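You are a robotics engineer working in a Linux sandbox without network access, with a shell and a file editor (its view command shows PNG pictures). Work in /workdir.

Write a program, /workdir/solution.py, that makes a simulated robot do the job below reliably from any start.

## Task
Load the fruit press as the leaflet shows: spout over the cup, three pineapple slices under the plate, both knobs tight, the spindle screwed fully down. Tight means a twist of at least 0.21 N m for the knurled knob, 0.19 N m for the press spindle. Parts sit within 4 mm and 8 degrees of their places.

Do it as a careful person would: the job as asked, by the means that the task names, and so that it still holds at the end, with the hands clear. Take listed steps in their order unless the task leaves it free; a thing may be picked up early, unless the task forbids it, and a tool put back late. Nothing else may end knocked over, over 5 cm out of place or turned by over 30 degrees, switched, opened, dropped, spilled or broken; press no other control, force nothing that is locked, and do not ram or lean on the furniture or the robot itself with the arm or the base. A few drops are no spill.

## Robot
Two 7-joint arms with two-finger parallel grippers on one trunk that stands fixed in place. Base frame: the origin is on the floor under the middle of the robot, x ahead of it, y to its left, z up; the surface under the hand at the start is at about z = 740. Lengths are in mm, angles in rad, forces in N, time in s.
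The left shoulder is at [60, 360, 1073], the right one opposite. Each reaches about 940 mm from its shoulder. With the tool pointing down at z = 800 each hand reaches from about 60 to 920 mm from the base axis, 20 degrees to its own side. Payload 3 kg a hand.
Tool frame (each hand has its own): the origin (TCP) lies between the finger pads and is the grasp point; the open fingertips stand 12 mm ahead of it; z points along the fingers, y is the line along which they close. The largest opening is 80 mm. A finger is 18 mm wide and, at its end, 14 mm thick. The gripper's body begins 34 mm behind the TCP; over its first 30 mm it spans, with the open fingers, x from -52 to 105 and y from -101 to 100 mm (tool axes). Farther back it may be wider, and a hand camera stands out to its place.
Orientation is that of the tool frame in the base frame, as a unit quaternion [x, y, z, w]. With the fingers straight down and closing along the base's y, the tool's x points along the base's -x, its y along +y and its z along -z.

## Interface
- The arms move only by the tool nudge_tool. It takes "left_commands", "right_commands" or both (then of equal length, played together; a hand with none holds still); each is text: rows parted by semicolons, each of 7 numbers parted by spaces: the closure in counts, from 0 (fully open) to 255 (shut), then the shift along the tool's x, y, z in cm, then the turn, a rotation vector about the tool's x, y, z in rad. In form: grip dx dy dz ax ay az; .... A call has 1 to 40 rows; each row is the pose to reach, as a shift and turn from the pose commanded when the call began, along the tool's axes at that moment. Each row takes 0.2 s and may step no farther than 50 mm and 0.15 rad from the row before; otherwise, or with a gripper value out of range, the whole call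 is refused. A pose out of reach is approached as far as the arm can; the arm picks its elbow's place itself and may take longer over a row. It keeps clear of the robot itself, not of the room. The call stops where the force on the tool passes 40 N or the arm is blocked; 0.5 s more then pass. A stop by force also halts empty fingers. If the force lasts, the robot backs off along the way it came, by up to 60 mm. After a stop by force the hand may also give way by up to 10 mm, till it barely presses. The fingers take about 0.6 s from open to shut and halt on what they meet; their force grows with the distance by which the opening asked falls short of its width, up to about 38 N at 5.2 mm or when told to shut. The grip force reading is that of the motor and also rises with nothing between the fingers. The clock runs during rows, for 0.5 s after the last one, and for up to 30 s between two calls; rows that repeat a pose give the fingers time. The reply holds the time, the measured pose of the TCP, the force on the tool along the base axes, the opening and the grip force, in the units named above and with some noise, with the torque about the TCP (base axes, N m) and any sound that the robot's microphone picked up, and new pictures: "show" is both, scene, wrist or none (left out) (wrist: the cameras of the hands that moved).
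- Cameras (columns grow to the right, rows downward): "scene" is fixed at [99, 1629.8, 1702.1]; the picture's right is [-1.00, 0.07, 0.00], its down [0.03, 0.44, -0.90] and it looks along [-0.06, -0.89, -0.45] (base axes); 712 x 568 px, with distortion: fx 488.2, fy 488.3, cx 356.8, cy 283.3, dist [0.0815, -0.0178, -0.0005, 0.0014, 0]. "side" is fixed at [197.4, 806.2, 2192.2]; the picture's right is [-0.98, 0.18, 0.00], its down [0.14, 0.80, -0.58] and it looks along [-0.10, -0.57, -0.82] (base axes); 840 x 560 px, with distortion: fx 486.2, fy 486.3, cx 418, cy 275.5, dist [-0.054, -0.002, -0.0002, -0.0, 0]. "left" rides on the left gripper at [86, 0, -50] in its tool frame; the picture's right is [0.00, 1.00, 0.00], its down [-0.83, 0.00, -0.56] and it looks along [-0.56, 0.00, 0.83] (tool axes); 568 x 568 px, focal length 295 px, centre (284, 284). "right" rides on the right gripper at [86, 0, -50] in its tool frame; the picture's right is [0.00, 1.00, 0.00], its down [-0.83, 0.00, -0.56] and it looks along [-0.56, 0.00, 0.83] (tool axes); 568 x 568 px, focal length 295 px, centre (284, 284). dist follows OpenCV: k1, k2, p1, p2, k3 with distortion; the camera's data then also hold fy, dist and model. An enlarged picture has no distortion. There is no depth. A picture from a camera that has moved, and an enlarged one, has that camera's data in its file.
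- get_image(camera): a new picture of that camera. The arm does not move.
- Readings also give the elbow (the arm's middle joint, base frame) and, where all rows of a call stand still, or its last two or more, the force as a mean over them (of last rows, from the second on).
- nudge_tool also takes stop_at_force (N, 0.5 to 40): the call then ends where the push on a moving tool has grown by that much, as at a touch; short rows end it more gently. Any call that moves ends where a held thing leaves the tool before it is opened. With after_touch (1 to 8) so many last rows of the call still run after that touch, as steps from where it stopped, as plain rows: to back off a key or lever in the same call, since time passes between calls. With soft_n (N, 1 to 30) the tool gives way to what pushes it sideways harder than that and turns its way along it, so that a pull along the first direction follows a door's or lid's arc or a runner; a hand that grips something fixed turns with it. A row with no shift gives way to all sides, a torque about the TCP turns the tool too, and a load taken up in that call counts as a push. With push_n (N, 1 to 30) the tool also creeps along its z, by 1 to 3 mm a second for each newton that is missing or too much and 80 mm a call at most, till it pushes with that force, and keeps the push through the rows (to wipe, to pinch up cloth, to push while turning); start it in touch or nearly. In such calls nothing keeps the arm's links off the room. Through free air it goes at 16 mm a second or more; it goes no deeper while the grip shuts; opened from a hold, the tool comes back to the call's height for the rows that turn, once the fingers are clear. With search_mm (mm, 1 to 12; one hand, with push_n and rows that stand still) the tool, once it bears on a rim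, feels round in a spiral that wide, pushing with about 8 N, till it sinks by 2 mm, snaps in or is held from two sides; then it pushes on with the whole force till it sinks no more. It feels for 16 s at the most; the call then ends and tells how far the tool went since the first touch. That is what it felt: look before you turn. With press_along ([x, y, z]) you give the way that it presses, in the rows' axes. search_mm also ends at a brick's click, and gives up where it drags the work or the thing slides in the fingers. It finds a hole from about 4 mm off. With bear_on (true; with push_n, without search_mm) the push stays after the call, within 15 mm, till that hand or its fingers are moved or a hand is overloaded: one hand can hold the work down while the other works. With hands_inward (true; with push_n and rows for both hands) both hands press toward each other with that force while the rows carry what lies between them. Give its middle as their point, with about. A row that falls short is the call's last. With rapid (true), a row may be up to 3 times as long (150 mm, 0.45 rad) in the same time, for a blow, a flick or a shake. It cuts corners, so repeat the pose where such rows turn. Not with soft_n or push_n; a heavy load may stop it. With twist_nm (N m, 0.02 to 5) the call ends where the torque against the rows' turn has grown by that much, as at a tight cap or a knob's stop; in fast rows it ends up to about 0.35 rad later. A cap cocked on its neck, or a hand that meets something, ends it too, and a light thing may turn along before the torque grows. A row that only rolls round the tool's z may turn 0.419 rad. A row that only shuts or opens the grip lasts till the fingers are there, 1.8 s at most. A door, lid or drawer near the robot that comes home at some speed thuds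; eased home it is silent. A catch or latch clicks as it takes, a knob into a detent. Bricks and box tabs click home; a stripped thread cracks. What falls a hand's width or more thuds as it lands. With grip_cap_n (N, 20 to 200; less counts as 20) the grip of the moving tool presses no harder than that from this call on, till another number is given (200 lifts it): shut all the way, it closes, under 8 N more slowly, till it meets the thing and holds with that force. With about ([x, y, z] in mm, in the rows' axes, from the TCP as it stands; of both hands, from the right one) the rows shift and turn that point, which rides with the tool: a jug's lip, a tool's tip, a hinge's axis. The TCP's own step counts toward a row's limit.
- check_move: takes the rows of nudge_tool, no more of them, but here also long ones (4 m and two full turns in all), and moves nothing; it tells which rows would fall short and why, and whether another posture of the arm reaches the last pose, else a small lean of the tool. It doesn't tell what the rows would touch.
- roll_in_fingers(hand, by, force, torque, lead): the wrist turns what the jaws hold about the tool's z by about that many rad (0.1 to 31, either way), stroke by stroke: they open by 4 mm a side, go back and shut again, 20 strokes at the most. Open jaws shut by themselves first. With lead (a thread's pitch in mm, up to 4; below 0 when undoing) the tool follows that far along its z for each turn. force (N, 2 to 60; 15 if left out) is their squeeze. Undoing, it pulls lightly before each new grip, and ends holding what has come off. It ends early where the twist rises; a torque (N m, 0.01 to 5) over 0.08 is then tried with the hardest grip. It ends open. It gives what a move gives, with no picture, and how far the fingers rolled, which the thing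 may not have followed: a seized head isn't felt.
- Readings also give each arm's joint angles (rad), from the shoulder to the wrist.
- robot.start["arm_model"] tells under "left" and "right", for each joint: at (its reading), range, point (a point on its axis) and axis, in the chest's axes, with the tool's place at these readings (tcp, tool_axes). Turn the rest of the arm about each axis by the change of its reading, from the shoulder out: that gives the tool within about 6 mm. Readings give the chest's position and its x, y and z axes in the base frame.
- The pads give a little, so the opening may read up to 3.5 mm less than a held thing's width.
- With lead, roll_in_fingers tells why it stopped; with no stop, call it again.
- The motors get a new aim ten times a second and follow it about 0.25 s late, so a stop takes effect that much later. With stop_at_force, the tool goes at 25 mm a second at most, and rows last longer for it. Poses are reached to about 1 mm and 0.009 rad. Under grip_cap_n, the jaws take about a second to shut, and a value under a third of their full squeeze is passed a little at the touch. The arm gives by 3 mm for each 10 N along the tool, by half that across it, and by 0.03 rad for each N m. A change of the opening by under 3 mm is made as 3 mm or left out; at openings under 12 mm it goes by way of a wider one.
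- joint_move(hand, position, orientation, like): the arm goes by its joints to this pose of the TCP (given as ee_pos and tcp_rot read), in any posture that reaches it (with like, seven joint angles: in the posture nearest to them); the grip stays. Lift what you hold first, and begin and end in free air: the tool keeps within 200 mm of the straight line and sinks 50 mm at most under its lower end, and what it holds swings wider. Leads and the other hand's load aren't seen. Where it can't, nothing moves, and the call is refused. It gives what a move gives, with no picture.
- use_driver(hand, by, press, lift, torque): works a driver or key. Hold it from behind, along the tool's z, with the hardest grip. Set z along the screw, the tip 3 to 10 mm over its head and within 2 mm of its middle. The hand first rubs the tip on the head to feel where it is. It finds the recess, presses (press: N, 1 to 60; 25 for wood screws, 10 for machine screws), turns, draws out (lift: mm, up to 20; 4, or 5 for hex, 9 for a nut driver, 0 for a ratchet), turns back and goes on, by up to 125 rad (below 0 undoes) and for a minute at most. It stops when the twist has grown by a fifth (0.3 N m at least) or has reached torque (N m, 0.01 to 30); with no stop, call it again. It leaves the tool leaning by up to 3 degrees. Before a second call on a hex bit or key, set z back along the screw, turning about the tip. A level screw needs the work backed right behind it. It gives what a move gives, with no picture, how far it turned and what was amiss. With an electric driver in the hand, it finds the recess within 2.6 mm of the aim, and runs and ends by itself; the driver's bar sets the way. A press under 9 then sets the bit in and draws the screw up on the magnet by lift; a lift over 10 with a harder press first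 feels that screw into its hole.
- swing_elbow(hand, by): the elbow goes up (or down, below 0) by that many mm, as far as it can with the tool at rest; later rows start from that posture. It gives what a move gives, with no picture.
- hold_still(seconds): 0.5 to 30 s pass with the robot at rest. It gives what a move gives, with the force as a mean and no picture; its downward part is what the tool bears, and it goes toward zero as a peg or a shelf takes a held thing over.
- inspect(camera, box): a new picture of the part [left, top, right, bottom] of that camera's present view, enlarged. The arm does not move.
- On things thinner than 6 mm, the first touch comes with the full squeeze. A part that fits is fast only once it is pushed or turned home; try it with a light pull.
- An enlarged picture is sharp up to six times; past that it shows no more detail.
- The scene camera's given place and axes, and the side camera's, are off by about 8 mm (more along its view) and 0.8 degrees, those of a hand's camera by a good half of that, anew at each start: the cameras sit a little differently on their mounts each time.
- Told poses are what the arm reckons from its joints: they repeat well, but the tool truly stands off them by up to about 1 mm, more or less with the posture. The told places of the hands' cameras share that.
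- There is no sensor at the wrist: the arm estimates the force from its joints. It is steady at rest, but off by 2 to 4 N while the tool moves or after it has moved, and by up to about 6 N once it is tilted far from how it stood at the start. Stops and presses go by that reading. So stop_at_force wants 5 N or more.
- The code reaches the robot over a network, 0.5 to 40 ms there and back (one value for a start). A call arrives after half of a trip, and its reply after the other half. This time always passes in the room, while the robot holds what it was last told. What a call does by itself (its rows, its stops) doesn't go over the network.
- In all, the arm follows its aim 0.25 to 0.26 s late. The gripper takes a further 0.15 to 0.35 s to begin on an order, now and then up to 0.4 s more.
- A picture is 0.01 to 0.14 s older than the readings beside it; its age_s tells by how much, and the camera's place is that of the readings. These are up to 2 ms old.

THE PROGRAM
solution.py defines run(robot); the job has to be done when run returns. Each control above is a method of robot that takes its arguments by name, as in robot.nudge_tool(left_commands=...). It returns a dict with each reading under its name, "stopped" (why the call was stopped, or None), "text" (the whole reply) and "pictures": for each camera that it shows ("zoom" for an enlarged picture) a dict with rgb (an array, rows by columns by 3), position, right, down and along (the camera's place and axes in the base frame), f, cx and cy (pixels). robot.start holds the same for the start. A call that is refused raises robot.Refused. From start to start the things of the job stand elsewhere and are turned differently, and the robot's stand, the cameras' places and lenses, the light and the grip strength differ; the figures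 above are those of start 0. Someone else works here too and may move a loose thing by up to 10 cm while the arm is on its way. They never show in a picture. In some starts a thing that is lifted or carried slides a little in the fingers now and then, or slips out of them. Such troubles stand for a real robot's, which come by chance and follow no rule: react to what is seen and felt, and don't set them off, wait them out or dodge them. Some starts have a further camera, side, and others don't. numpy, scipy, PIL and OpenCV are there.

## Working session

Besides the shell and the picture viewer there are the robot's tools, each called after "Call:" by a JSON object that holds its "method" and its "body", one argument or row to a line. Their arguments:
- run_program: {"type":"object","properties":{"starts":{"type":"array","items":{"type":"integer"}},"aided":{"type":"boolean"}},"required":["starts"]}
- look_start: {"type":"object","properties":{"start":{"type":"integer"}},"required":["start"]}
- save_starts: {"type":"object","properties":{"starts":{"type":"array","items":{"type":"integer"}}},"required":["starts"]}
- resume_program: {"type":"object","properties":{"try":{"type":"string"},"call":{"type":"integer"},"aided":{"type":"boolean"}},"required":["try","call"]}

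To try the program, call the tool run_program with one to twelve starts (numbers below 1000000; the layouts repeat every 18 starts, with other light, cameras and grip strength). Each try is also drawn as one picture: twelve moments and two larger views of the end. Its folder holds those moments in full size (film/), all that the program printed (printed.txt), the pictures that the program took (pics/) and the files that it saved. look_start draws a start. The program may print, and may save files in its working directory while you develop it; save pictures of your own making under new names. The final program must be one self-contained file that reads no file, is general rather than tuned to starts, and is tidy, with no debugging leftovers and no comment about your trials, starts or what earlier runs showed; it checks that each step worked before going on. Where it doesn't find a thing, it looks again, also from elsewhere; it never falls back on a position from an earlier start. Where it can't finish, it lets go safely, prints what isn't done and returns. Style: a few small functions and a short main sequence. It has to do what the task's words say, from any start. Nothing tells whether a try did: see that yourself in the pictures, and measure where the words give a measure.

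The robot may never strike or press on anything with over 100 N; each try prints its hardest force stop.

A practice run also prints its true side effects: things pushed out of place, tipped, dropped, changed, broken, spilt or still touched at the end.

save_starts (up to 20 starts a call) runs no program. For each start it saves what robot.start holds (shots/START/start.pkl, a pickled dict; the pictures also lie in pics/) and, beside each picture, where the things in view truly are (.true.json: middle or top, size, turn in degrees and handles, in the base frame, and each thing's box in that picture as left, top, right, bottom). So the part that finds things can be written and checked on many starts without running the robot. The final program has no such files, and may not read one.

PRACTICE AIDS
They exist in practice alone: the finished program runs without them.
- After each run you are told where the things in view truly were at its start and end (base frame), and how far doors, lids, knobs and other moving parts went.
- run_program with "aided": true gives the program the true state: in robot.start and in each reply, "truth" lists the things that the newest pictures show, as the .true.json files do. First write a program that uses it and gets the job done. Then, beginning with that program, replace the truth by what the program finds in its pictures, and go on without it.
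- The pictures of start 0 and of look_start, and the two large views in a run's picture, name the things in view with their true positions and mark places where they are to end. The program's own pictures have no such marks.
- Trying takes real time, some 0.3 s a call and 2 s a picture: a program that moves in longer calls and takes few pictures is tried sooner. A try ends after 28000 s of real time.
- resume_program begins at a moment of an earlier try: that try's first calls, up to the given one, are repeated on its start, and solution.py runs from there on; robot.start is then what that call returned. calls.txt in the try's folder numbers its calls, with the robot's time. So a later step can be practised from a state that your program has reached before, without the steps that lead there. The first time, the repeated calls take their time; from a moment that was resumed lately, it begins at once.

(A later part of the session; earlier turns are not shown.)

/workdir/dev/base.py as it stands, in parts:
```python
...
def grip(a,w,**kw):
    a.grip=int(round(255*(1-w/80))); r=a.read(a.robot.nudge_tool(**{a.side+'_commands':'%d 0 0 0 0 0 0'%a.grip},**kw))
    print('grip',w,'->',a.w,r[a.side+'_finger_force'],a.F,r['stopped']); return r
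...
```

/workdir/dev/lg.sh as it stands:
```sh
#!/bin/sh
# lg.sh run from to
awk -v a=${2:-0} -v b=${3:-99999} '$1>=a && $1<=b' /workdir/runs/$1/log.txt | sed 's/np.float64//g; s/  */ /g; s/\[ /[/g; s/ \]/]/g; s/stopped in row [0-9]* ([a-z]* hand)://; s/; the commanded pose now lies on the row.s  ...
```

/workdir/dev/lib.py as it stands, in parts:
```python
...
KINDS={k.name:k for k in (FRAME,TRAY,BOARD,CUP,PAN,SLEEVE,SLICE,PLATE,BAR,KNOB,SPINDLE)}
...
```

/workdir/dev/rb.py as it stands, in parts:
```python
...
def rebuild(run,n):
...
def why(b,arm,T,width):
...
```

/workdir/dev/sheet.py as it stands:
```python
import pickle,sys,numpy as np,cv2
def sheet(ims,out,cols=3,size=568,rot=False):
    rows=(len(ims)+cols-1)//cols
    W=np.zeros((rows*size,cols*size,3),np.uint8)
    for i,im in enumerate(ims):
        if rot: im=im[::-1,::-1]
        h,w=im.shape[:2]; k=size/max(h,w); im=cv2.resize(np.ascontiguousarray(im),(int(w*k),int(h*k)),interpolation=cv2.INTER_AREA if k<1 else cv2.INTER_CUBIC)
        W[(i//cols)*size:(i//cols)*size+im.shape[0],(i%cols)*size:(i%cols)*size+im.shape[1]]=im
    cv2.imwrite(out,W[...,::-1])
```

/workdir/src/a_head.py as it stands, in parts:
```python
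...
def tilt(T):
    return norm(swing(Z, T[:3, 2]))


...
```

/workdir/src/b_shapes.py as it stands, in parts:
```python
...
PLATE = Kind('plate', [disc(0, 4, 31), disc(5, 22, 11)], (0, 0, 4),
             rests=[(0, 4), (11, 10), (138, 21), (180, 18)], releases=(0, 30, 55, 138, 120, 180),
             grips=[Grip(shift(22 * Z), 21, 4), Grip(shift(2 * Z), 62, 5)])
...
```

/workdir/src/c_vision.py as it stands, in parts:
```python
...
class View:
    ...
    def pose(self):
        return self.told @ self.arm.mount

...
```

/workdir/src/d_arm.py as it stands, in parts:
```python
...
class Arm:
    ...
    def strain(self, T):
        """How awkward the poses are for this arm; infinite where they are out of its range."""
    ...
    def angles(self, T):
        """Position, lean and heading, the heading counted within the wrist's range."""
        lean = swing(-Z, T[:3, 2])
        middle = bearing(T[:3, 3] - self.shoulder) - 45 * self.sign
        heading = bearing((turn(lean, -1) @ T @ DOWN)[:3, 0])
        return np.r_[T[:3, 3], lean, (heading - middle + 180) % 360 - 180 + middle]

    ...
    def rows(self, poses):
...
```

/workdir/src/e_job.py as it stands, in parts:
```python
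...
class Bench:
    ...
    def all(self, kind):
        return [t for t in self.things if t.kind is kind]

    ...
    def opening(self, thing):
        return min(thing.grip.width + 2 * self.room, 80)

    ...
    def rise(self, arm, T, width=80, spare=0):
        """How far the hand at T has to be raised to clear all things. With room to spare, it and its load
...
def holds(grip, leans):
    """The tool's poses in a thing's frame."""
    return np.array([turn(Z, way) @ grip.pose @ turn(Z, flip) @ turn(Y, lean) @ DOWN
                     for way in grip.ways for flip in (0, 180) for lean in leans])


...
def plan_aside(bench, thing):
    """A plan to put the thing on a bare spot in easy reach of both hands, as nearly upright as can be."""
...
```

```bash
cd /workdir; sed -n 330,610p src/e_job.py; cat dev/mc.py dev/rb.py
```

```text
# ---------------------------------------------------------------- handling

def take(bench, arm, thing, hold):
    """Bring the open fingers down round the thing and shut them."""
    width, before = bench.opening(thing), thing.key
    views = bench.sight(arm, shift(0, 0, 55) @ thing.pose @ hold)
    seen = Thing(thing.kind, thing.pose)
    fit(seen, views, bench.besides(thing), FLAT, around=5)
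    log('  sight', said(seen), 'moved', seen.key - before)  # dev
    if seen.score < thing.kind.least - .1 or norm(seen.key - before) > 5:
        raise Retry('it is not where it was')
    bench.notice(views, thing)
    if bench.doubted:
        raise Retry('something near it has been moved')
    thing.pose = seen.pose if thing.kind.period else shift(seen.key - before) @ thing.pose
    grasp = bench.cleared(arm, thing.pose @ hold, width)
    arm.open_to(width)
    bench.above(arm, grasp)
    if arm.lower(grasp, 4) > 2.5 or norm((arm.pose - grasp)[:3, 3]) > 4:
        bench.blocked.append(grasp)
        raise Retry('something is in the way')
    arm.open_to(0, grip_cap_n=20 if thing.kind is SLICE else 200)
    log('  grip', arm.width)  # dev
    if abs(arm.width - thing.grip.width) > 4:
        raise Retry('the fingers missed it')


def pick(bench, arm, thing, hold):
    take(bench, arm, thing, hold)
    centred = (inv(arm.pose) @ thing.pose @ hold)[:3, 3] * [1, 0, 1]
    arm.origin, arm.load, arm.hold = thing.pose, thing, hold @ shift(-centred)
    arm.seeming = inv(arm.pose) @ in_fingers(arm, arm.look(), arm.pose @ inv(arm.hold), (0,)).pose
    arm.lift(40)


def in_fingers(arm, view, pose, drops):
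    """The load as the picture has it, free to have slid down and swung between the fingers."""
    found = [Thing(arm.load.kind, shift(0, 0, -drop) @ pose) for drop in drops]
    for t in found:
        fit(t, [view], [], (4, .5, 4, 1, 8, .5), (4, 3, 2, 1.4, 1, 1), axes=arm.pose[:3, :3])
    return max(found, key=lambda t: t.score)


def check_hold(arm, view):
    """See whether the load has moved in the fingers since it was taken."""
    if arm.lost():
        raise Retry('it slipped out')
    same = Thing(arm.load.kind, arm.pose @ arm.seeming)
    best = in_fingers(arm, view, same.pose, (0, 4, 8))
    fit(same, [view], [], (.2,) * 6, (1, 1))
    log('  hold same %.2f best %.2f' % (same.score, best.score), 'moved', delta(arm, best, same), 'bias', delta(arm, same, arm.load)[[0, 2, 4]], 'w', arm.width, said(arm.load))  # dev
    if best.score > same.score + .06:
        arm.load.pose = best.pose @ inv(arm.seeming) @ inv(arm.hold)
        arm.seeming, arm.hold = inv(arm.pose) @ best.pose, inv(arm.load.pose) @ arm.pose


def let_go(arm):
    thing, arm.load = arm.load, None
    arm.open_to(thing.grip.width + 7)
    arm.lift(45)


def set_down(bench, arm, goal):
    bench.travel(arm, bench.cleared(arm, shift(0, 0, 30) @ goal @ arm.hold, arm.width, 16))
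    check_hold(arm, arm.look())
    arm.lower(bench.cleared(arm, goal @ arm.hold, arm.load.grip.width + 7), 2.5)
    let_go(arm)


def seat_in(bench, views, thing, seat):
    """The seat's pose in these pictures: by the part that takes the thing where that shows, else by the frame."""
    frame, = bench.all(FRAME)
    for guide in bench.all({SLICE: SLEEVE, PLATE: SLEEVE, SPINDLE: BAR}.get(thing.kind)):
        seen = Thing(guide.kind, level(guide.pose))
        if fit(seen, views, bench.besides(guide), FLAT, around=3) > guide.kind.least:
            log('  guide', said(seen), (seen.pose - bench.place(seat))[:2, 3])  # dev
            return shift((seen.pose - bench.place(seat))[:2, 3], 0) @ bench.place(seat)
    in_view = views[-1].shows(frame.points, [thing]).mean() > .15
    if in_view and not bench.track_frame(views, 120) and frame.alarms < 2:
        frame.alarms += 1
        raise Retry('the press is not where it was')
    return bench.place(seat)


def put(bench, arm, seat):
    """Lower the load into its seat, given in the frame's axes."""
    thing = arm.load
    for _ in range(3):
        views = bench.sight(arm, shift(0, 0, 35) @ bench.place(seat) @ arm.hold)
        check_hold(arm, views[-1])
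        goal = seat_in(bench, views, thing, seat)
        T = bench.cleared(arm, goal @ arm.hold, thing.grip.width + 7)
        bench.above(arm, T)
        arm.lower(shift(0, 0, 30) @ T, 5)
        short = arm.lower(shift(0, 0, -1) @ T, 2) - 1
        if short > 3 and not arm.lost() and thing.kind is not SLICE:
            down = (-arm.aim[2, :3]).round(4).tolist()
            reply = bench.robot.nudge_tool(**arm.rows([arm.aim] * 3), push_n=10, search_mm=3, press_along=down)
            arm.read(reply)
            log('  search', reply['text'][:400])  # dev
            short = arm.pose[2, 3] - T[2, 3]
        log('  put short %.1f' % short, 'off', (arm.pose - T)[:2, 3])  # dev
        if arm.lost():
            raise Retry('it slipped out')
        if short <= 3:
            return let_go(arm)
        arm.lift(45)
    raise Retry("it doesn't go in")


def recover(bench):
    """Bring the hands into a clear state: empty, open and raised."""
    for arm in bench.arms:
        if arm.load:
            arm.read(bench.robot.hold_still(seconds=1.5), arm.aim)
            if arm.lost():
                arm.load = None
        if arm.load:
            way = plan_aside(bench, arm.load)
            set_down(bench, arm, way[2] if way else arm.origin)
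        elif arm.grip:
            arm.open_to(max(80 - arm.grip / 255 * 80, arm.width + 7))
            arm.lift(45)


def from_above(bench, point, width):
    """The arm and pose for working straight down at that point, if there are any."""
    poses = np.array([shift(point) @ turn(Z, way) @ DOWN for way in range(0, 360, 15)])
    for cost, a, i in sorted((c, a, i) for a, arm in enumerate(bench.arms) for i, c in enumerate(arm.strain(poses))):
        arm = bench.arms[a]
        if np.isfinite(cost) and bench.rise(arm, poses[i], width) < 1 and bench.reaches(arm, poses[i]):
            return arm, poses[i]


def centre_slice(bench, thing, seat):
    """Drag a slice that lies to one side of the sleeve to the middle, with the shut fingertips."""
    for _ in range(3):
        by = (bench.place(seat) - thing.pose)[:3, 3] * [1, 1, 0]
        way = norm(by) > 2.5 and from_above(bench, thing.key + by / 2 + 12 * Z, None)
        if not way:
            return
        arm, T = way
        bench.travel(arm, bench.cleared(arm, shift(-by / 2) @ T, arm.width, 16))
        arm.open_to(0, grip_cap_n=20)
        arm.lower(shift(6 * Z - by / 2) @ T, 5)
        arm.move(shift(-3 * Z - by / 2) @ T, step=1.5, stop_at_force=5)
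        arm.move(shift(by) @ arm.pose, step=1)
        arm.lift(70)
        thing.pose = shift(by) @ thing.pose
        bench.locate(thing, seat)


def seated(bench, thing, seat):
    off = inv(bench.place(seat)) @ thing.pose
    miss = carry(off, thing.kind.key) - thing.kind.key
    turned = norm(rotvec(off)) if thing.kind.period else tilt(off)
    log('  seat', thing.kind.name, miss, '%.1f' % turned)  # dev
    across, height, degrees = {SLICE: (8, 5, 12), KNOB: (8, 3.5, 12), SPINDLE: (9, 3.5, 7)}.get(thing.kind, (5, 3, 5))
    return norm(miss[:2]) < across and abs(miss[2]) < height and turned < degrees


def attempts(bench, name, step):
    """Repeat a step till it tells that it is done. After a mishap, clear up and look at all that lies near."""
    tidy = True
    for _ in range(10):
        try:
            if not tidy:
                recover(bench)
            tidy = True
            if bench.all(FRAME)[0].score < FRAME.least:
                bench.locate(*bench.all(FRAME))
            if step():
                return
        except Retry as why:
            print('%s: %s; trying again' % (name, why))
            log('RETRY', name, why)  # dev
            hand_at = max(bench.arms, key=lambda arm: norm((arm.pose - arm.park)[:3, 3])).pose[:2, 3]
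            bench.doubted += [t for t in bench.loose() if norm(t.key[:2] - hand_at) < 230]
            tidy = False
    raise Failed('the %s is not in place' % name)


def install(bench, thing, seat):
    """Get the thing into its seat, by way of the table where it has to be turned over or change hands."""
    kind, (frame,) = thing.kind, bench.all(FRAME)
    release = at_height(seat, 122) if kind is SLICE else seat
    log('INSTALL', kind.name)  # dev

    def step():
        bench.locate(thing, seat)
        if seated(bench, thing, seat):
            if kind is SLICE:
                centre_slice(bench, thing, seat)
            return True
        bench.look_again(thing)
        direct = plan_seat(bench, thing, bench.place(release))
        way = direct or plan_aside(bench, thing)
        if not way:
            raise Failed('there is no way to take the ' + kind.name)
        arm, hold, goal = way
        local = inv(frame.pose) @ goal
        pick(bench, arm, thing, hold)
        if direct:
            put(bench, arm, local)
            thing.pose = bench.place(seat)
        else:
            set_down(bench, arm, goal)

    attempts(bench, kind.name, step)


def screw(bench, thing, lead):
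    """Turn a part that stands on its thread; tells whether it got tight."""
    kind = thing.kind
    bench.look_again(thing)
    thing.pose, thing.grip, bench.room = level(thing.pose, kind.key), kind.grips[0], 6
    way = from_above(bench, (thing.pose @ thing.grip.pose)[:3, 3] + 6 * Z, bench.opening(thing))
    if not way:
        raise Failed('no hand reaches down on the ' + kind.name)
    arm, T = way
    take(bench, arm, thing, inv(thing.pose) @ T)
    before = arm.pose[2, 3]
    tight = any(arm.twist(by, lead, torque) for by, torque in ((20, .27), (20, .27), (12, .27), (4, .24)))
    tight = tight and arm.width < thing.grip.width + 22         # else the fingers caught on something beside it
    tight = tight and (arm.twist(1, lead, .36) or arm.twist(2, lead, .24))
    thing.pose = shift(0, 0, arm.pose[2, 3] - before) @ thing.pose
    arm.lift(45)
    return tight


def fasten(bench, thing, seat, travel, lead):
    """Stand a part on its thread, that far over its seat, and screw it down tight."""

    def step():
        bench.locate(thing, seat)
        if norm((thing.pose - bench.place(seat))[:3, 3]) > travel + 10:
            install(bench, thing, shift(0, 0, travel) @ seat)
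        log('TIGHTEN', thing.kind.name)  # dev
        tight = screw(bench, thing, lead)
        bench.locate(thing, seat)
        return tight and seated(bench, thing, seat)

    attempts(bench, thing.kind.name, step)


def load_press(bench, todo):
    bench.take_stock()
    frame, = bench.all(FRAME)
    by_distance = lambda kind: sorted(bench.all(kind), key=lambda t: norm(t.key - frame.key))
    for kind, seat in (CUP, shift(0, -92, 12)), (PAN, shift(0, 0, 56)), (SLEEVE, shift(0, 0, 60)):
        install(bench, *bench.all(kind), seat)
        todo.pop(0)
    for layer, thing in enumerate(by_distance(SLICE)):
        install(bench, thing, shift(0, 0, 64 + 17 * layer))
    todo.pop(0)
    for kind, seat in (PLATE, shift(0, 0, 115)), (BAR, shift(0, 0, 152)):
        install(bench, *bench.all(kind), seat)
        todo.pop(0)
    for side, thing in zip(BOTH, by_distance(KNOB)):
        fasten(bench, thing, shift(68 * side, 0, 166), 7, 1.25)
    todo.pop(0)
    fasten(bench, *bench.all(SPINDLE), shift(0, 0, 139.5), 12, 2)
    todo.pop(0)


def run(robot):
    bench, todo = Bench(robot), ['cup', 'pan', 'sleeve', 'slices', 'plate', 'crossbar', 'knobs', 'spindle']
    dev_start(robot, bench)  # dev
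    try:
        load_press(bench, todo)
    except (Failed, Retry, robot.Refused) as why:
        print('Stopped: %s. Not done: %s.' % (why, ', '.join(todo)))
        log('FAILED', why)  # dev
    for clear_up in (recover, Bench.make_way):
        with contextlib.suppress(Retry, robot.Refused):
            clear_up(bench)
    log('END')  # dev
"""mc.py KIND RUN..: drop the kind at random places and rests; can the planner get it seated?"""
from rb import *
import rb,lib
lib.__dict__['log']=lambda *a:None
rng=np.random.default_rng(1)
SEAT={'cup':shift(0,-92,12),'pan':shift(0,0,56),'sleeve':shift(0,0,60),'slice':shift(0,0,122),'plate':shift(0,0,115),'crossbar':shift(0,0,152),'knob':shift(68,0,173),'spindle':shift(0,0,151.5)}
REST={'cup':[0,87,180],'pan':[0,180],'sleeve':[0,90],'slice':[0],'plate':[0,138,180],'crossbar':[0,180],'knob':[0,53,90,180],'spindle':[72,180]}
FALL={'cup':{15:0},'sleeve':{15:0},'pan':{30:0,55:0},'crossbar':{30:0,55:0},'plate':{30:0,55:0,120:138},'knob':{20:0,73:53,110:90},'spindle':{65:72,79:72}}
def lay(b,t,xy,lean,h):
    T=turn(Z,h)@turn(Y,lean)@shift(-t.kind.middle); t.pose=shift(xy,b.table-carry(T,t.kind.points)[:,2].min())@T
    gap=min(entry(b.besides(t),t.points+1000*Z,-Z,2).min(),t.entry(np.vstack([o.points for o in b.besides(t)])-1000*Z,Z,2).min())
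    up=max(0,1000-gap); t.pose=shift(0,0,max(up-2,0))@t.pose; return up<14.5
name=sys.argv[1]; kind=KINDS[name]; res={}
for run in sys.argv[2:]:
    n=[int(l.split()[0]) for l in open(f'/workdir/runs/{run}/log.txt') if 'INSTALL '+name in l][0]
    b,V=rebuild(run,n+3); fr,=b.all(FRAME); t=min(b.all(kind),key=lambda t:norm(t.key-fr.key)); home=t.key[:2]; goal=b.place(SEAT[name])
    for lean in REST[name]:
        for where in 'path','press':
            while True:
                a=rng.uniform(0,6.3); xy=home+(fr.key[:2]-home)*rng.uniform(0,.7)+rng.normal(0,30,2) if where=='path' else fr.key[:2]+rng.uniform(60,170)*np.array([np.cos(a),np.sin(a)])
                if lay(b,t,xy,lean,rng.uniform(0,360)): break
            t.settle(); seq=[lean]; ok=False; t0=time.time()
            for _ in range(4):
                if plan_seat(b,t,goal): ok=True; break
                w=plan_aside(b,t)
                if not w: break
                r=round(tilt(w[2])); seq.append(r); r=FALL.get(name,{}).get(r,r)
                lay(b,t,carry(w[2],kind.middle)[:2],r,bearing(w[2][:3,2]) if r%180 else bearing(w[2][:3,0])); t.settle()
            res.setdefault((lean,where),[]).append(ok)
            if not ok: print(name,run[9:],where,(xy-fr.key[:2]).round(),seq,'%.0fs'%(time.time()-t0),flush=True)
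print(name,{k:'%d/%d'%(sum(v),len(v)) for k,v in res.items()})
from rv import *
class R:
    class Refused(Exception): pass
    def __init__(s,st): s.start=pickle.load(open(f'/workdir/shots/{st%18}/start.pkl','rb'))
def rebuild(run,n):
    V=rviews(run); st=int(run.split('start')[1]); b=Bench(R(st)); p=f'/workdir/runs/{run}/cal.pkl'
    if not os.path.exists(p):
        S=[px(v) for v in V if not v.d['things']]; A={s:fake(s) for s in('left','right')}
        for v in S: v.arm=A[v.d['side']]
        pts=calibrate(S); pickle.dump((pts,bare_spots(S,np.array([560,-50,740.]))),open(p,'wb'))
    pts,b.spots=pickle.load(open(p,'rb')); v=[v for v in V if v.n<=n][-1]
    b.things=leaflet(pts,740)+v.things; b.table=v.d['table']; b.reaches=lambda *a:True
    return b,V
def why(b,arm,T,width):
    out=[]
    for kind,pose,margin in [(hand(round(width)),T,b.room/5),(BODY,T,b.room/2),(WRIST,shift(arm.wrist(T)),b.room)]:
        own=carry(pose,kind.points); best=(b.table+margin-own[:,2].min(),'table')
        for t in b.things:
            g=min(t.entry(own+1000*Z,-Z,margin).min(),Thing(kind,pose).entry(carry(t.pose,t.kind.points)-1000*Z,Z,margin).min())
            best=max(best,(1000-g,t.kind.name))
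        if best[0]>0: out.append('%s/%s %.1f'%(kind.name[:4],best[1][:6],best[0]))
    return out
```

```bash
cd /workdir/dev; cat lib.py | head -30; cat rv.py; cat > t20.py <<'E'
from rb import *
import lib
for run,n,name in (('022_start25',564,'spindle'),('022_start37',348,'plate')):
    b,V=rebuild(run,n); t,=b.all(KINDS[name]); t0=time.time()
    print(run,t.key,tilt(t.pose))
    w=plan_aside(b,t); print(w and (w[0].side, tilt(w[2]), t.grip.width), time.time()-t0)
E
OMP_NUM_THREADS=1 python3 t20.py
```

```text
import sys,pickle,json,glob,time,os,types
sys.path.insert(0,'/workdir/dev')
from sheet import sheet
for f in sorted(glob.glob('/workdir/src/[a-f]_*.py')): exec(compile(open(f).read(),f,'exec'))
np.set_printoptions(precision=1,suppress=True,linewidth=170)
class fake:
    def __init__(s,side): s.side=side; s.mount=np.eye(4); s.load=None
def load(path):
    S=pickle.load(open(path,'rb')); A={s:fake(s) for s in('left','right')}; V=[]
    for s in S:
        a=A[s['side']]
        if 'pose' in s: a.pose=s['pose']; a.width=s['width']
        else: a.pose=shift(s['tcp']); a.pose[:3,:3]=s['R']; a.width=s['w']
        v=View(a,s); v.tag=s.get('tag'); V.append(v)
    return A,V
def truth(n): 
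    T={}
    for f in glob.glob(f'/workdir/shots/{n%18}/pics/*.true.json')+glob.glob(f'/workdir/shots/{n%18+18}/pics/*.true.json'):
        for t in json.load(open(f))['things']: T[(t['name'],*t['centre'])]=t
    return list(T.values())
def overlay(v,things,others=None,crop=None,k=1,handline=False,dot=14):
    im=cv2.resize(v.rgb,None,fx=k,fy=k,interpolation=cv2.INTER_CUBIC) if k!=1 else v.rgb.copy()
    for t in things:
        P,N,_=v.edges(t,[o for o in (others if others is not None else things) if o is not t])
        for p in (v.pixels(P)+.5)*k-.5: cv2.circle(im,tuple(map(int,(p*16).round())),dot,(255,0,255) if t.kind.colour!='red' else (0,255,255),-1,cv2.LINE_AA,4)
    if handline:
        for p in (v.pixels(carry(v.tool,hand(v.width).points))+.5)*k-.5:
            if abs(p).max()<3000: cv2.circle(im,tuple(map(int,(p*16).round())),12,(0,255,0),-1,cv2.LINE_AA,4)
    if crop is not None:
        c=(v.pixels(crop[0])*k).astype(int); r=int(crop[1]*v.scale(crop[0])*k)
from lib import *
def rviews(run):
    out=[]; f=open(f'/workdir/runs/{run}/views.pkl','rb')
    while True:
        try: d=pickle.load(f)
        except EOFError: break
        v=View.__new__(View); v.arm=fake(d['side']); v.arm.mount=d['mount']; v.f,v.centre,v.told,v.tool,v.width,v.cache=d['f'],d['centre'],d['told'],d['pose'],d['width'],{}
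        v.held={}; v.n=d['n']; v.d=d; v.path=f"/workdir/runs/{run}/pics/{d['n']:03d}_{d['side']}.png"
        v.things=[Thing(KINDS[n],p) for n,p in d['things'] if n in KINDS]
        v.load=None
        if d['load'] is not None: n,p=d['things'][d['load']]; v.load=[t for t in v.things if t.pose is p][0]
        out.append(v)
    ps=sorted((p for p in glob.glob(f'/workdir/runs/{run}/pics/*.png') if '/000_' not in p),key=lambda p:int(os.path.basename(p).split('_')[0]))
    for v,p in zip(out,ps): v.path=p; assert v.d['side'] in p
    return out
def px(v):
    v.rgb=cv2.imread(v.path)[...,::-1].copy(); return v
def grid_im(ims,cols,path='/workdir/pics/o.png'):
    while len(ims)%cols: ims.append(ims[0]*0)
    cv2.imwrite(path,np.vstack([np.hstack(ims[i:i+cols]) for i in range(0,len(ims),cols)])[...,::-1])
if __name__=='__main__':
    V={v.n:v for v in rviews(sys.argv[1])}; ims=[]
    for n in sys.argv[2:]:
        v=px(V[max(k for k in V if k<=int(n))]); im=overlay(v,v.things,dot=8); cv2.putText(im,str(v.n),(5,20),0,.7,(255,255,0),2); ims.append(im)
    grid_im(ims,min(len(ims),3))
022_start25 [ 764.4 -461.4  776.3] 63.2661667369407
   0    0   plan right cost 6.2 room 3 w 14 pick [ 800.3 -447.9  761.1   -2.4    6.3    0.    20.5] put [386.  -33.1 760.9   1.7   1.    0.  120. ] 14
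('right', np.float64(71.99999999992428), 14) 14.795003652572632
022_start37 [ 783.4 -163.5  757. ] 175.96953860801398
   0    0   no plan
   0    0   no plan
   0    0   no plan
   0    0   no plan
   0    0   no plan
   0    0   no plan
None 60.54406142234802
```

```bash
cd /workdir/dev; W=200 ./lg.sh 022_start37 300 400 2>/dev/null | tail -22; OMP_NUM_THREADS=1 python3 rv.py 022_start37 340 344 348
```

```text
 301 505 track slice 0.87 [678.8 -179.9 855.] t0.0 [err [0.8 0.1 0.8] t0] moved [0.1 -0. 0.] scores [0.82, 0.87]
 301 505 INSTALL plate
 307 512 track plate 0.79 [571.3 -613.5 745.6] t0.3 [err [0.4 0.5 1.6] t0] moved [-0.7 1.7 2.3] scores [0.79]
 307 512 seat plate [433.4 -108.4 -113.9] 0.0
 309 512 plan right cost 0.0 room 8 w 21 pick [571.3 -613.5 763.6 0. -0. 0. 12.] put [678.6 -179.8 877.5 0. -0. 0. 60.1] 2
 313 516 sight plate 0.83 [571.5 -613.6 745.1] t0.0 [err [0.5 0.4 1.1] t0] moved [0.2 -0.1 -0.5]
 317 525 grip 20.9
 320 532 stop right  the held thing left the tool; the commanded pose is now the measured one [705.8 -195.4 912.7] of [706.4 -195.6 912.3] w 0.0
 320 532 RETRY plate  the held thing left the tool; the commanded pose is now the measured one
 330 542 track frame 0.63 [678.7 -180. 796.3] t0.2 [err [1. 0. -0.4] t0] moved [0.1 -0. -0.2] scores [0.63]
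 330 542 track plate 0.92 [784.8 -163.6 755.5] t176.4 [err [2.7 1. -2.5] t180] moved [78.9 31.9 -139.3] scores [0.11, 0.58, 0.92]
 336 553 track plate 0.88 [783.4 -163.5 757.] t176.0 [err [1.3 1. -1.] t180] moved [-1.4 0.1 1.5] scores [0.88]
 336 553 seat plate [-16. 104.7 -102.3] 176.0
 342 561 track spindle 0.48 [731.2 -369.3 776.4] t64.5 [err [0.2 -1.2 -2.3] t67] moved [0.3 0.8 -0.6] scores [0.38, 0.48]
 348 568 track knob 0.78 [563.3 -361.5 762.4] t0.1 [err [0.2 0.5 -0.1] t0] moved [-0.5 0.5 -0.2] scores [0.78, 0.78]
 348 568 no plan
 348 568 no plan
 348 568 no plan
 348 568 no plan
 348 568 no plan
 348 568 FAILED there is no way to take the plate
 349 597 END
```

View /workdir/pics/o.png

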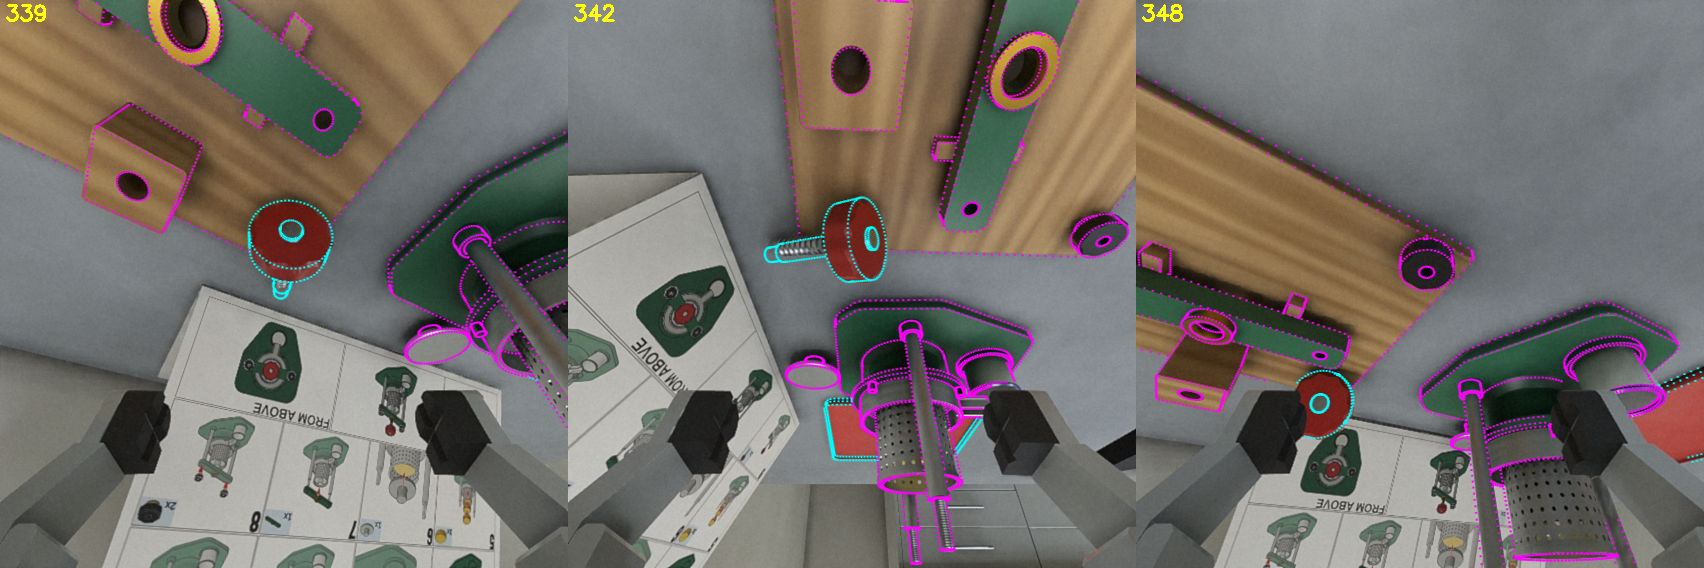

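```bash
cd /workdir/dev; cat > t21.py <<'E'
from rb import *
import lib
b,V=rebuild('022_start37',348); t,=b.all(PLATE)
for g in PLATE.grips:
    t.grip=g; b.room=3
    O=holds(g,range(-180,180,10)); rows=[]
    for arm in b.arms:
        c=arm.strain(t.pose@O)
        for i in np.nonzero(c<30)[0]:
            T=t.pose@O[i]; rows.append((b.rise(arm,T,b.opening(t)),c[i],arm,T))
    rows.sort(key=lambda r:r[0])
    for r in rows[:8]: print(g.width,'%.1f %.1f'%r[:2],r[2].side,r[2].angles(r[3]),why(b,r[2],r[3],b.opening(t)))
E
OMP_NUM_THREADS=1 python3 t21.py
```

```text
21 38.4 7.4 right [ 783.2 -164.7  739.     0.2    9.8    0.   -24.9] ['hand/plate 36.1', 'grip/leafle 38.4']
21 50.6 3.8 right [ 783.2 -164.7  739.    -8.1   -8.4    0.   155.7] ['hand/plate 36.1', 'grip/leafle 43.0', 'wris/frame 50.6']
21 52.7 5.1 right [ 783.2 -164.7  739.     1.8   -7.5    0.   215.7] ['hand/plate 36.1', 'grip/frame 51.0', 'wris/frame 52.7']
21 53.6 3.8 right [ 783.2 -164.7  739.    -5.6   -9.2    0.   170.8] ['hand/plate 36.1', 'grip/leafle 53.6', 'wris/frame 53.1']
21 54.0 4.5 right [ 783.2 -164.7  739.    -0.5   -8.7    0.   200.7] ['hand/plate 36.1', 'grip/leafle 51.7', 'wris/frame 54.0']
21 54.1 4.1 right [ 783.2 -164.7  739.    -3.    -9.3    0.   185.7] ['hand/plate 36.1', 'grip/leafle 53.5', 'wris/frame 54.1']
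21 66.1 7.5 right [ 783.2 -164.7  739.    -9.7    8.8    0.    35.2] ['hand/leafle 39.2', 'grip/sleeve 66.1', 'wris/frame 26.7']
21 68.9 7.8 right [ 783.2 -164.7  739.    -4.9   10.6    0.     5.1] ['hand/plate 36.1', 'grip/sleeve 68.9']
62 18.9 7.2 right [ 783.4 -163.4  759.     0.2    9.8    0.   -24.9] ['hand/leafle 10.2', 'grip/leafle 18.9']
62 30.7 3.6 right [ 783.4 -163.4  759.    -8.1   -8.4    0.   155.7] ['grip/leafle 23.5', 'wris/frame 30.7']
62 32.7 4.9 right [ 783.4 -163.4  759.     1.8   -7.5    0.   215.7] ['hand/frame 8.0', 'grip/frame 32.5', 'wris/frame 32.7']
62 34.0 4.3 right [ 783.4 -163.4  759.    -0.5   -8.7    0.   200.7] ['grip/leafle 32.3', 'wris/frame 34.0']
62 34.1 3.6 right [ 783.4 -163.4  759.    -5.6   -9.2    0.   170.8] ['grip/leafle 34.1', 'wris/frame 33.2']
62 34.2 3.9 right [ 783.4 -163.4  759.    -3.    -9.3    0.   185.7] ['grip/leafle 34.0', 'wris/frame 34.2']
62 46.2 7.3 right [ 783.4 -163.4  759.    -9.7    8.8    0.    35.2] ['hand/leafle 19.8', 'grip/sleeve 46.2', 'wris/frame 6.7']
62 48.7 7.6 right [ 783.4 -163.4  759.    -4.9   10.6    0.     5.1] ['grip/sleeve 48.7']
```

```bash
cd /workdir; cp solution.py dev/sol_023.py; cd dev; (for k in plate knob spindle slice cup sleeve pan crossbar; do OMP_NUM_THREADS=1 nice python3 mc.py $k 022_start41 022_start50 022_start45 022_start51; done > mc1.txt 2>&1 &) ; free -m
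```

```text
               total        used        free      shared  buff/cache   available
Mem:            3984         380        3500          13         342        3604
Swap:              0           0           0
```

Call:
{"method": "run_program", "body": {
  "starts": [25,48,52,53,54,55,56],
  "aided": true
}}

```text
start 25: the program ran to its end; ended at 1660 s after 692 calls; force stops 0; side effects: none; picture: runs/023_start25/film.png
truly, at the start (base frame, mm): fruit press frame middle [632.0, -151.0, 829.0], turned 90.0 degrees; juice cup middle [682.0, 189.0, 764.0], turned -89.0 degrees; spouted juice pan middle [707.0, 41.0, 755.0], turned -89.0 degrees; perforated sleeve middle [743.0, 150.0, 779.0], turned -89.0 degrees; pineapple slice middle [439.0, 136.0, 748.0], turned 165.0 degrees; pineapple slice middle [596.0, 98.0, 752.0], turned -39.0 degrees; pineapple slice middle [598.0, 12.0, 752.0], turned 11.0 degrees; press plate middle [573.0, -398.0, 761.0], turned 131.0 degrees; press crossbar middle [664.0, -403.0, 770.0], turned -93.0 degrees; knurled knob middle [755.0, -333.0, 759.0], turned -55.0 degrees; knurled knob middle [568.0, -541.0, 749.0], turned -28.0 degrees; press spindle middle [795.0, -454.0, 762.0], turned 24.0 degrees; press parts board middle [664.0, -403.0, 765.0], turned -93.0 degrees; red press tray middle [668.0, 99.0, 745.0], turned -89.0 degrees
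truly, at the end (base frame, mm): fruit press frame middle [632.0, -151.0, 829.0], turned 90.0 degrees; juice cup middle [694.0, -151.0, 772.0], turned 60.0 degrees; spouted juice pan middle [618.0, -151.0, 807.0], turned 90.0 degrees; perforated sleeve middle [603.0, -152.0, 835.0], turned -108.0 degrees; pineapple slice middle [603.0, -151.0, 846.0], turned 128.0 degrees; pineapple slice middle [603.0, -150.0, 829.0], turned -55.0 degrees; pineapple slice middle [603.0, -151.0, 812.0], turned 5.0 degrees; press plate middle [603.0, -152.0, 866.0], turned 146.0 degrees; press crossbar middle [602.0, -151.0, 902.0], turned 90.0 degrees; knurled knob middle [602.0, -219.0, 915.0], turned -61.0 degrees; knurled knob middle [602.0, -83.0, 915.0], turned -35.0 degrees; press spindle middle [602.0, -151.0, 924.0], turned 87.0 degrees; press parts board middle [664.0, -403.0, 765.0], turned -93.0 degrees
spindle: it is not where it was; trying again
spindle: it is not where it was; trying again

start 48: the program ran to its end; ended at 1402 s after 611 calls; force stops 0; side effects: none; picture: runs/023_start48/film.png
truly, at the start (base frame, mm): fruit press frame middle [587.0, -56.0, 829.0], turned 91.0 degrees; juice cup middle [588.0, 301.0, 764.0], turned -67.0 degrees; spouted juice pan middle [648.0, 157.0, 755.0], turned -90.0 degrees; perforated sleeve middle [685.0, 265.0, 779.0], turned -90.0 degrees; pineapple slice middle [427.0, 336.0, 748.0], turned -46.0 degrees; pineapple slice middle [372.0, 190.0, 748.0], turned -31.0 degrees; pineapple slice middle [522.0, 134.0, 752.0], turned 70.0 degrees; press plate middle [501.0, -323.0, 761.0], turned -43.0 degrees; press crossbar middle [600.0, -305.0, 770.0], turned -90.0 degrees; knurled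 knob middle [479.0, -196.0, 751.0], turned 38.0 degrees; knurled knob middle [455.0, -425.0, 749.0], turned -100.0 degrees; press spindle middle [661.0, -236.0, 767.0], turned 154.0 degrees; red press tray middle [610.0, 215.0, 745.0], turned -90.0 degrees; press parts board middle [600.0, -305.0, 765.0], turned -90.0 degrees; fruit press leaflet middle [867.0, -82.0, 873.0], turned -90.0 degrees
truly, at the end (base frame, mm): fruit press frame middle [586.0, -56.0, 829.0], turned 91.0 degrees; juice cup middle [649.0, -55.0, 772.0], turned -29.0 degrees; spouted juice pan middle [571.0, -56.0, 807.0], turned 92.0 degrees; perforated sleeve middle [556.0, -57.0, 835.0], turned -104.0 degrees; pineapple slice middle [556.0, -57.0, 812.0], turned 47.0 degrees; press plate middle [556.0, -57.0, 866.0], turned -10.0 degrees; press crossbar middle [556.0, -56.0, 902.0], turned 92.0 degrees; knurled knob middle [558.0, -124.0, 915.0], turned 94.0 degrees; knurled knob middle [555.0, 12.0, 915.0], turned -71.0 degrees; press spindle middle [556.0, -56.0, 924.0], turned -68.0 degrees; press parts board middle [600.0, -305.0, 765.0], turned -90.0 degrees

start 52: the program ran to its end; ended at 1459 s after 660 calls; force stops 0; side effects: none; picture: runs/023_start52/film.png
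truly, at the start (base frame, mm): fruit press frame middle [723.0, -53.0, 829.0], turned -93.0 degrees; juice cup middle [766.0, 381.0, 760.0], turned 159.0 degrees; spouted juice pan middle [747.0, 157.0, 755.0], turned -90.0 degrees; perforated sleeve middle [745.0, 278.0, 779.0], turned 14.0 degrees; pineapple slice middle [465.0, 229.0, 748.0], turned 108.0 degrees; pineapple slice middle [548.0, 382.0, 748.0], turned 89.0 degrees; pineapple slice middle [638.0, 129.0, 752.0], turned 10.0 degrees; press plate middle [691.0, -445.0, 757.0], turned 174.0 degrees; press crossbar middle [700.0, -305.0, 770.0], turned -90.0 degrees; knurled knob middle [787.0, -243.0, 759.0], turned -177.0 degrees; knurled knob middle [566.0, -423.0, 749.0], turned -30.0 degrees; press spindle middle [780.0, -371.0, 767.0], turned -26.0 degrees; press parts board middle [700.0, -305.0, 765.0], turned -90.0 degrees; red press tray middle [710.0, 215.0, 745.0], turned -90.0 degrees; fruit press leaflet middle [948.0, -39.0, 873.0], turned -91.0 degrees
truly, at the end (base frame, mm): fruit press frame middle [723.0, -53.0, 829.0], turned -93.0 degrees; juice cup middle [660.0, -50.0, 772.0], turned 175.0 degrees; spouted juice pan middle [738.0, -55.0, 807.0], turned -93.0 degrees; perforated sleeve middle [754.0, -56.0, 835.0], turned -2.0 degrees; pineapple slice middle [754.0, -57.0, 829.0], turned 69.0 degrees; pineapple slice middle [752.0, -54.0, 846.0], turned 84.0 degrees; pineapple slice middle [753.0, -55.0, 812.0], turned 6.0 degrees; press plate middle [753.0, -56.0, 866.0], turned -114.0 degrees; press crossbar middle [753.0, -55.0, 902.0], turned -93.0 degrees; knurled knob middle [756.0, 13.0, 915.0], turned 179.0 degrees; knurled knob middle [749.0, -123.0, 915.0], turned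 -38.0 degrees; press spindle middle [753.0, -55.0, 924.0], turned -169.0 degrees

start 53: the program ran to its end; ended at 1462 s after 659 calls; force stops 0; side effects: none; picture: runs/023_start53/film.png
truly, at the start (base frame, mm): fruit press frame middle [701.0, -140.0, 829.0], turned -94.0 degrees; juice cup middle [745.0, 279.0, 760.0], turned -131.0 degrees; spouted juice pan middle [771.0, 69.0, 755.0], turned -85.0 degrees; perforated sleeve middle [798.0, 180.0, 779.0], turned -85.0 degrees; pineapple slice middle [647.0, 116.0, 752.0], turned -175.0 degrees; pineapple slice middle [497.0, 200.0, 748.0], turned 118.0 degrees; pineapple slice middle [665.0, 30.0, 752.0], turned 15.0 degrees; press plate middle [554.0, -521.0, 757.0], turned 41.0 degrees; press crossbar middle [690.0, -403.0, 770.0], turned -89.0 degrees; knurled knob middle [772.0, -355.0, 759.0], turned 25.0 degrees; knurled knob middle [539.0, -423.0, 749.0], turned 161.0 degrees; press spindle middle [772.0, -520.0, 762.0], turned -89.0 degrees; red press tray middle [728.0, 123.0, 745.0], turned -85.0 degrees; press parts board middle [690.0, -403.0, 765.0], turned -89.0 degrees
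truly, at the end (base frame, mm): fruit press frame middle [701.0, -140.0, 829.0], turned -94.0 degrees; juice cup middle [638.0, -135.0, 772.0], turned -123.0 degrees; spouted juice pan middle [717.0, -141.0, 807.0], turned -94.0 degrees; perforated sleeve middle [731.0, -142.0, 835.0], turned -130.0 degrees; pineapple slice middle [731.0, -139.0, 829.0], turned -171.0 degrees; pineapple slice middle [731.0, -141.0, 846.0], turned 85.0 degrees; pineapple slice middle [731.0, -142.0, 812.0], turned 22.0 degrees; press plate middle [732.0, -142.0, 866.0], turned 68.0 degrees; press crossbar middle [731.0, -142.0, 902.0], turned -94.0 degrees; knurled knob middle [735.0, -74.0, 915.0], turned 3.0 degrees; knurled knob middle [726.0, -210.0, 915.0], turned 154.0 degrees; press spindle middle [731.0, -142.0, 924.0], turned -115.0 degrees; press parts board middle [690.0, -403.0, 765.0], turned -89.0 degrees
plate: it is not where it was; trying again
spindle: stopped in row 5 (right hand): the held thing left the tool; the commanded pose is now the measured one; trying again

start 54: the program ran to its end; ended at 1499 s after 642 calls; force stops 0; side effects: none; picture: runs/023_start54/film.png
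truly, at the start (base frame, mm): fruit press frame middle [673.0, -36.0, 829.0], turned 1.0 degrees; juice cup middle [725.0, 305.0, 764.0], turned -90.0 degrees; spouted juice pan middle [747.0, 157.0, 755.0], turned -90.0 degrees; perforated sleeve middle [785.0, 265.0, 779.0], turned -90.0 degrees; pineapple slice middle [638.0, 301.0, 752.0], turned -90.0 degrees; pineapple slice middle [502.0, 183.0, 748.0], turned -27.0 degrees; pineapple slice middle [629.0, 161.0, 752.0], turned -163.0 degrees; press plate middle [555.0, -463.0, 757.0], turned 93.0 degrees; press crossbar middle [703.0, -350.0, 770.0], turned -97.0 degrees; knurled knob middle [815.0, -441.0, 754.0], turned -20.0 degrees; knurled knob middle [597.0, -399.0, 759.0], turned 88.0 degrees; press spindle middle [631.0, -241.0, 765.0], turned 100.0 degrees; press parts board middle [703.0, -350.0, 765.0], turned -97.0 degrees; red press tray middle [710.0, 215.0, 745.0], turned -90.0 degrees
truly, at the end (base frame, mm): fruit press frame middle [673.0, -36.0, 829.0], turned 1.0 degrees; juice cup middle [675.0, -98.0, 772.0], turned -129.0 degrees; spouted juice pan middle [673.0, -21.0, 807.0], turned 1.0 degrees; perforated sleeve middle [672.0, -6.0, 835.0], turned -95.0 degrees; pineapple slice middle [674.0, -6.0, 846.0], turned -80.0 degrees; pineapple slice middle [673.0, -4.0, 829.0], turned -4.0 degrees; pineapple slice middle [672.0, -5.0, 812.0], turned -134.0 degrees; press plate middle [672.0, -6.0, 866.0], turned 113.0 degrees; press crossbar middle [674.0, -6.0, 902.0], turned 1.0 degrees; knurled knob middle [741.0, -4.0, 915.0], turned -130.0 degrees; knurled knob middle [605.0, -7.0, 915.0], turned 103.0 degrees; press spindle middle [674.0, -6.0, 924.0], turned -108.0 degrees

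start 55: the program ran to its end; ended at 1562 s after 672 calls; force stops 0; side effects: none; picture: runs/023_start55/film.png
truly, at the start (base frame, mm): fruit press frame middle [648.0, -180.0, 829.0], turned -90.0 degrees; juice cup middle [675.0, 155.0, 764.0], turned -90.0 degrees; spouted juice pan middle [698.0, 7.0, 755.0], turned -90.0 degrees; perforated sleeve middle [735.0, 115.0, 779.0], turned -90.0 degrees; pineapple slice middle [526.0, 223.0, 748.0], turned -50.0 degrees; pineapple slice middle [412.0, 38.0, 748.0], turned 127.0 degrees; pineapple slice middle [588.0, -21.0, 752.0], turned 10.0 degrees; press plate middle [570.0, -614.0, 751.0], turned -47.0 degrees; press crossbar middle [659.0, -459.0, 770.0], turned -93.0 degrees; knurled knob middle [563.0, -362.0, 759.0], turned -146.0 degrees; knurled knob middle [503.0, -511.0, 749.0], turned 116.0 degrees; press spindle middle [760.0, -358.0, 764.0], turned 45.0 degrees; red press tray middle [660.0, 65.0, 745.0], turned -90.0 degrees; press parts board middle [659.0, -459.0, 765.0], turned -93.0 degrees
truly, at the end (base frame, mm): fruit press frame middle [648.0, -181.0, 829.0], turned -91.0 degrees; juice cup middle [587.0, -180.0, 772.0], turned -52.0 degrees; spouted juice pan middle [664.0, -182.0, 807.0], turned -91.0 degrees; perforated sleeve middle [679.0, -182.0, 835.0], turned -119.0 degrees; pineapple slice middle [678.0, -181.0, 846.0], turned -57.0 degrees; pineapple slice middle [677.0, -180.0, 829.0], turned 87.0 degrees; pineapple slice middle [679.0, -182.0, 812.0], turned -9.0 degrees; press plate middle [679.0, -181.0, 866.0], turned 43.0 degrees; press crossbar middle [679.0, -181.0, 902.0], turned -91.0 degrees; knurled knob middle [679.0, -113.0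, 915.0], turned -141.0 degrees; knurled knob middle [677.0, -249.0, 915.0], turned 133.0 degrees; press spindle middle [679.0, -181.0, 924.0], turned -126.0 degrees; press parts board middle [659.0, -459.0, 765.0], turned -93.0 degrees
crossbar: stopped in row 5 (right hand): the held thing left the tool; the commanded pose is now the measured one; trying again
spindle: stopped in row 5 (right hand): the held thing left the tool; the commanded pose is now the measured one; trying again

start 56: the program ran to its end; ended at 1552 s after 674 calls; force stops 0; side effects: none; picture: runs/023_start56/film.png
truly, at the start (base frame, mm): fruit press frame middle [642.0, -113.0, 829.0], turned -92.0 degrees; juice cup middle [736.0, 322.0, 760.0], turned 62.0 degrees; spouted juice pan middle [698.0, 93.0, 755.0], turned -92.0 degrees; perforated sleeve middle [739.0, 200.0, 779.0], turned -92.0 degrees; pineapple slice middle [593.0, 241.0, 752.0], turned -92.0 degrees; pineapple slice middle [518.0, 276.0, 748.0], turned -103.0 degrees; pineapple slice middle [587.0, 69.0, 752.0], turned 8.0 degrees; press plate middle [510.0, -442.0, 751.0], turned 168.0 degrees; press crossbar middle [652.0, -366.0, 770.0], turned -82.0 degrees; knurled knob middle [738.0, -493.0, 754.0], turned 17.0 degrees; knurled knob middle [591.0, -396.0, 759.0], turned -16.0 degrees; press spindle middle [746.0, -390.0, 762.0], turned 111.0 degrees; red press tray middle [662.0, 152.0, 745.0], turned -92.0 degrees; press parts board middle [652.0, -366.0, 765.0], turned -82.0 degrees; fruit press leaflet middle [919.0, -65.0, 873.0], turned -92.0 degrees
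truly, at the end (base frame, mm): fruit press frame middle [642.0, -113.0, 829.0], turned -92.0 degrees; juice cup middle [582.0, -110.0, 772.0], turned 74.0 degrees; spouted juice pan middle [658.0, -114.0, 807.0], turned -92.0 degrees; perforated sleeve middle [674.0, -115.0, 835.0], turned -98.0 degrees; pineapple slice middle [673.0, -114.0, 829.0], turned -73.0 degrees; pineapple slice middle [673.0, -114.0, 846.0], turned -104.0 degrees; pineapple slice middle [674.0, -115.0, 812.0], turned 1.0 degrees; press plate middle [673.0, -115.0, 866.0], turned -157.0 degrees; press crossbar middle [673.0, -114.0, 902.0], turned -93.0 degrees; knurled knob middle [670.0, -182.0, 915.0], turned 19.0 degrees; knurled knob middle [675.0, -46.0, 915.0], turned -9.0 degrees; press spindle middle [673.0, -114.0, 924.0], turned -138.0 degrees; press parts board middle [652.0, -366.0, 765.0], turned -82.0 degrees
```

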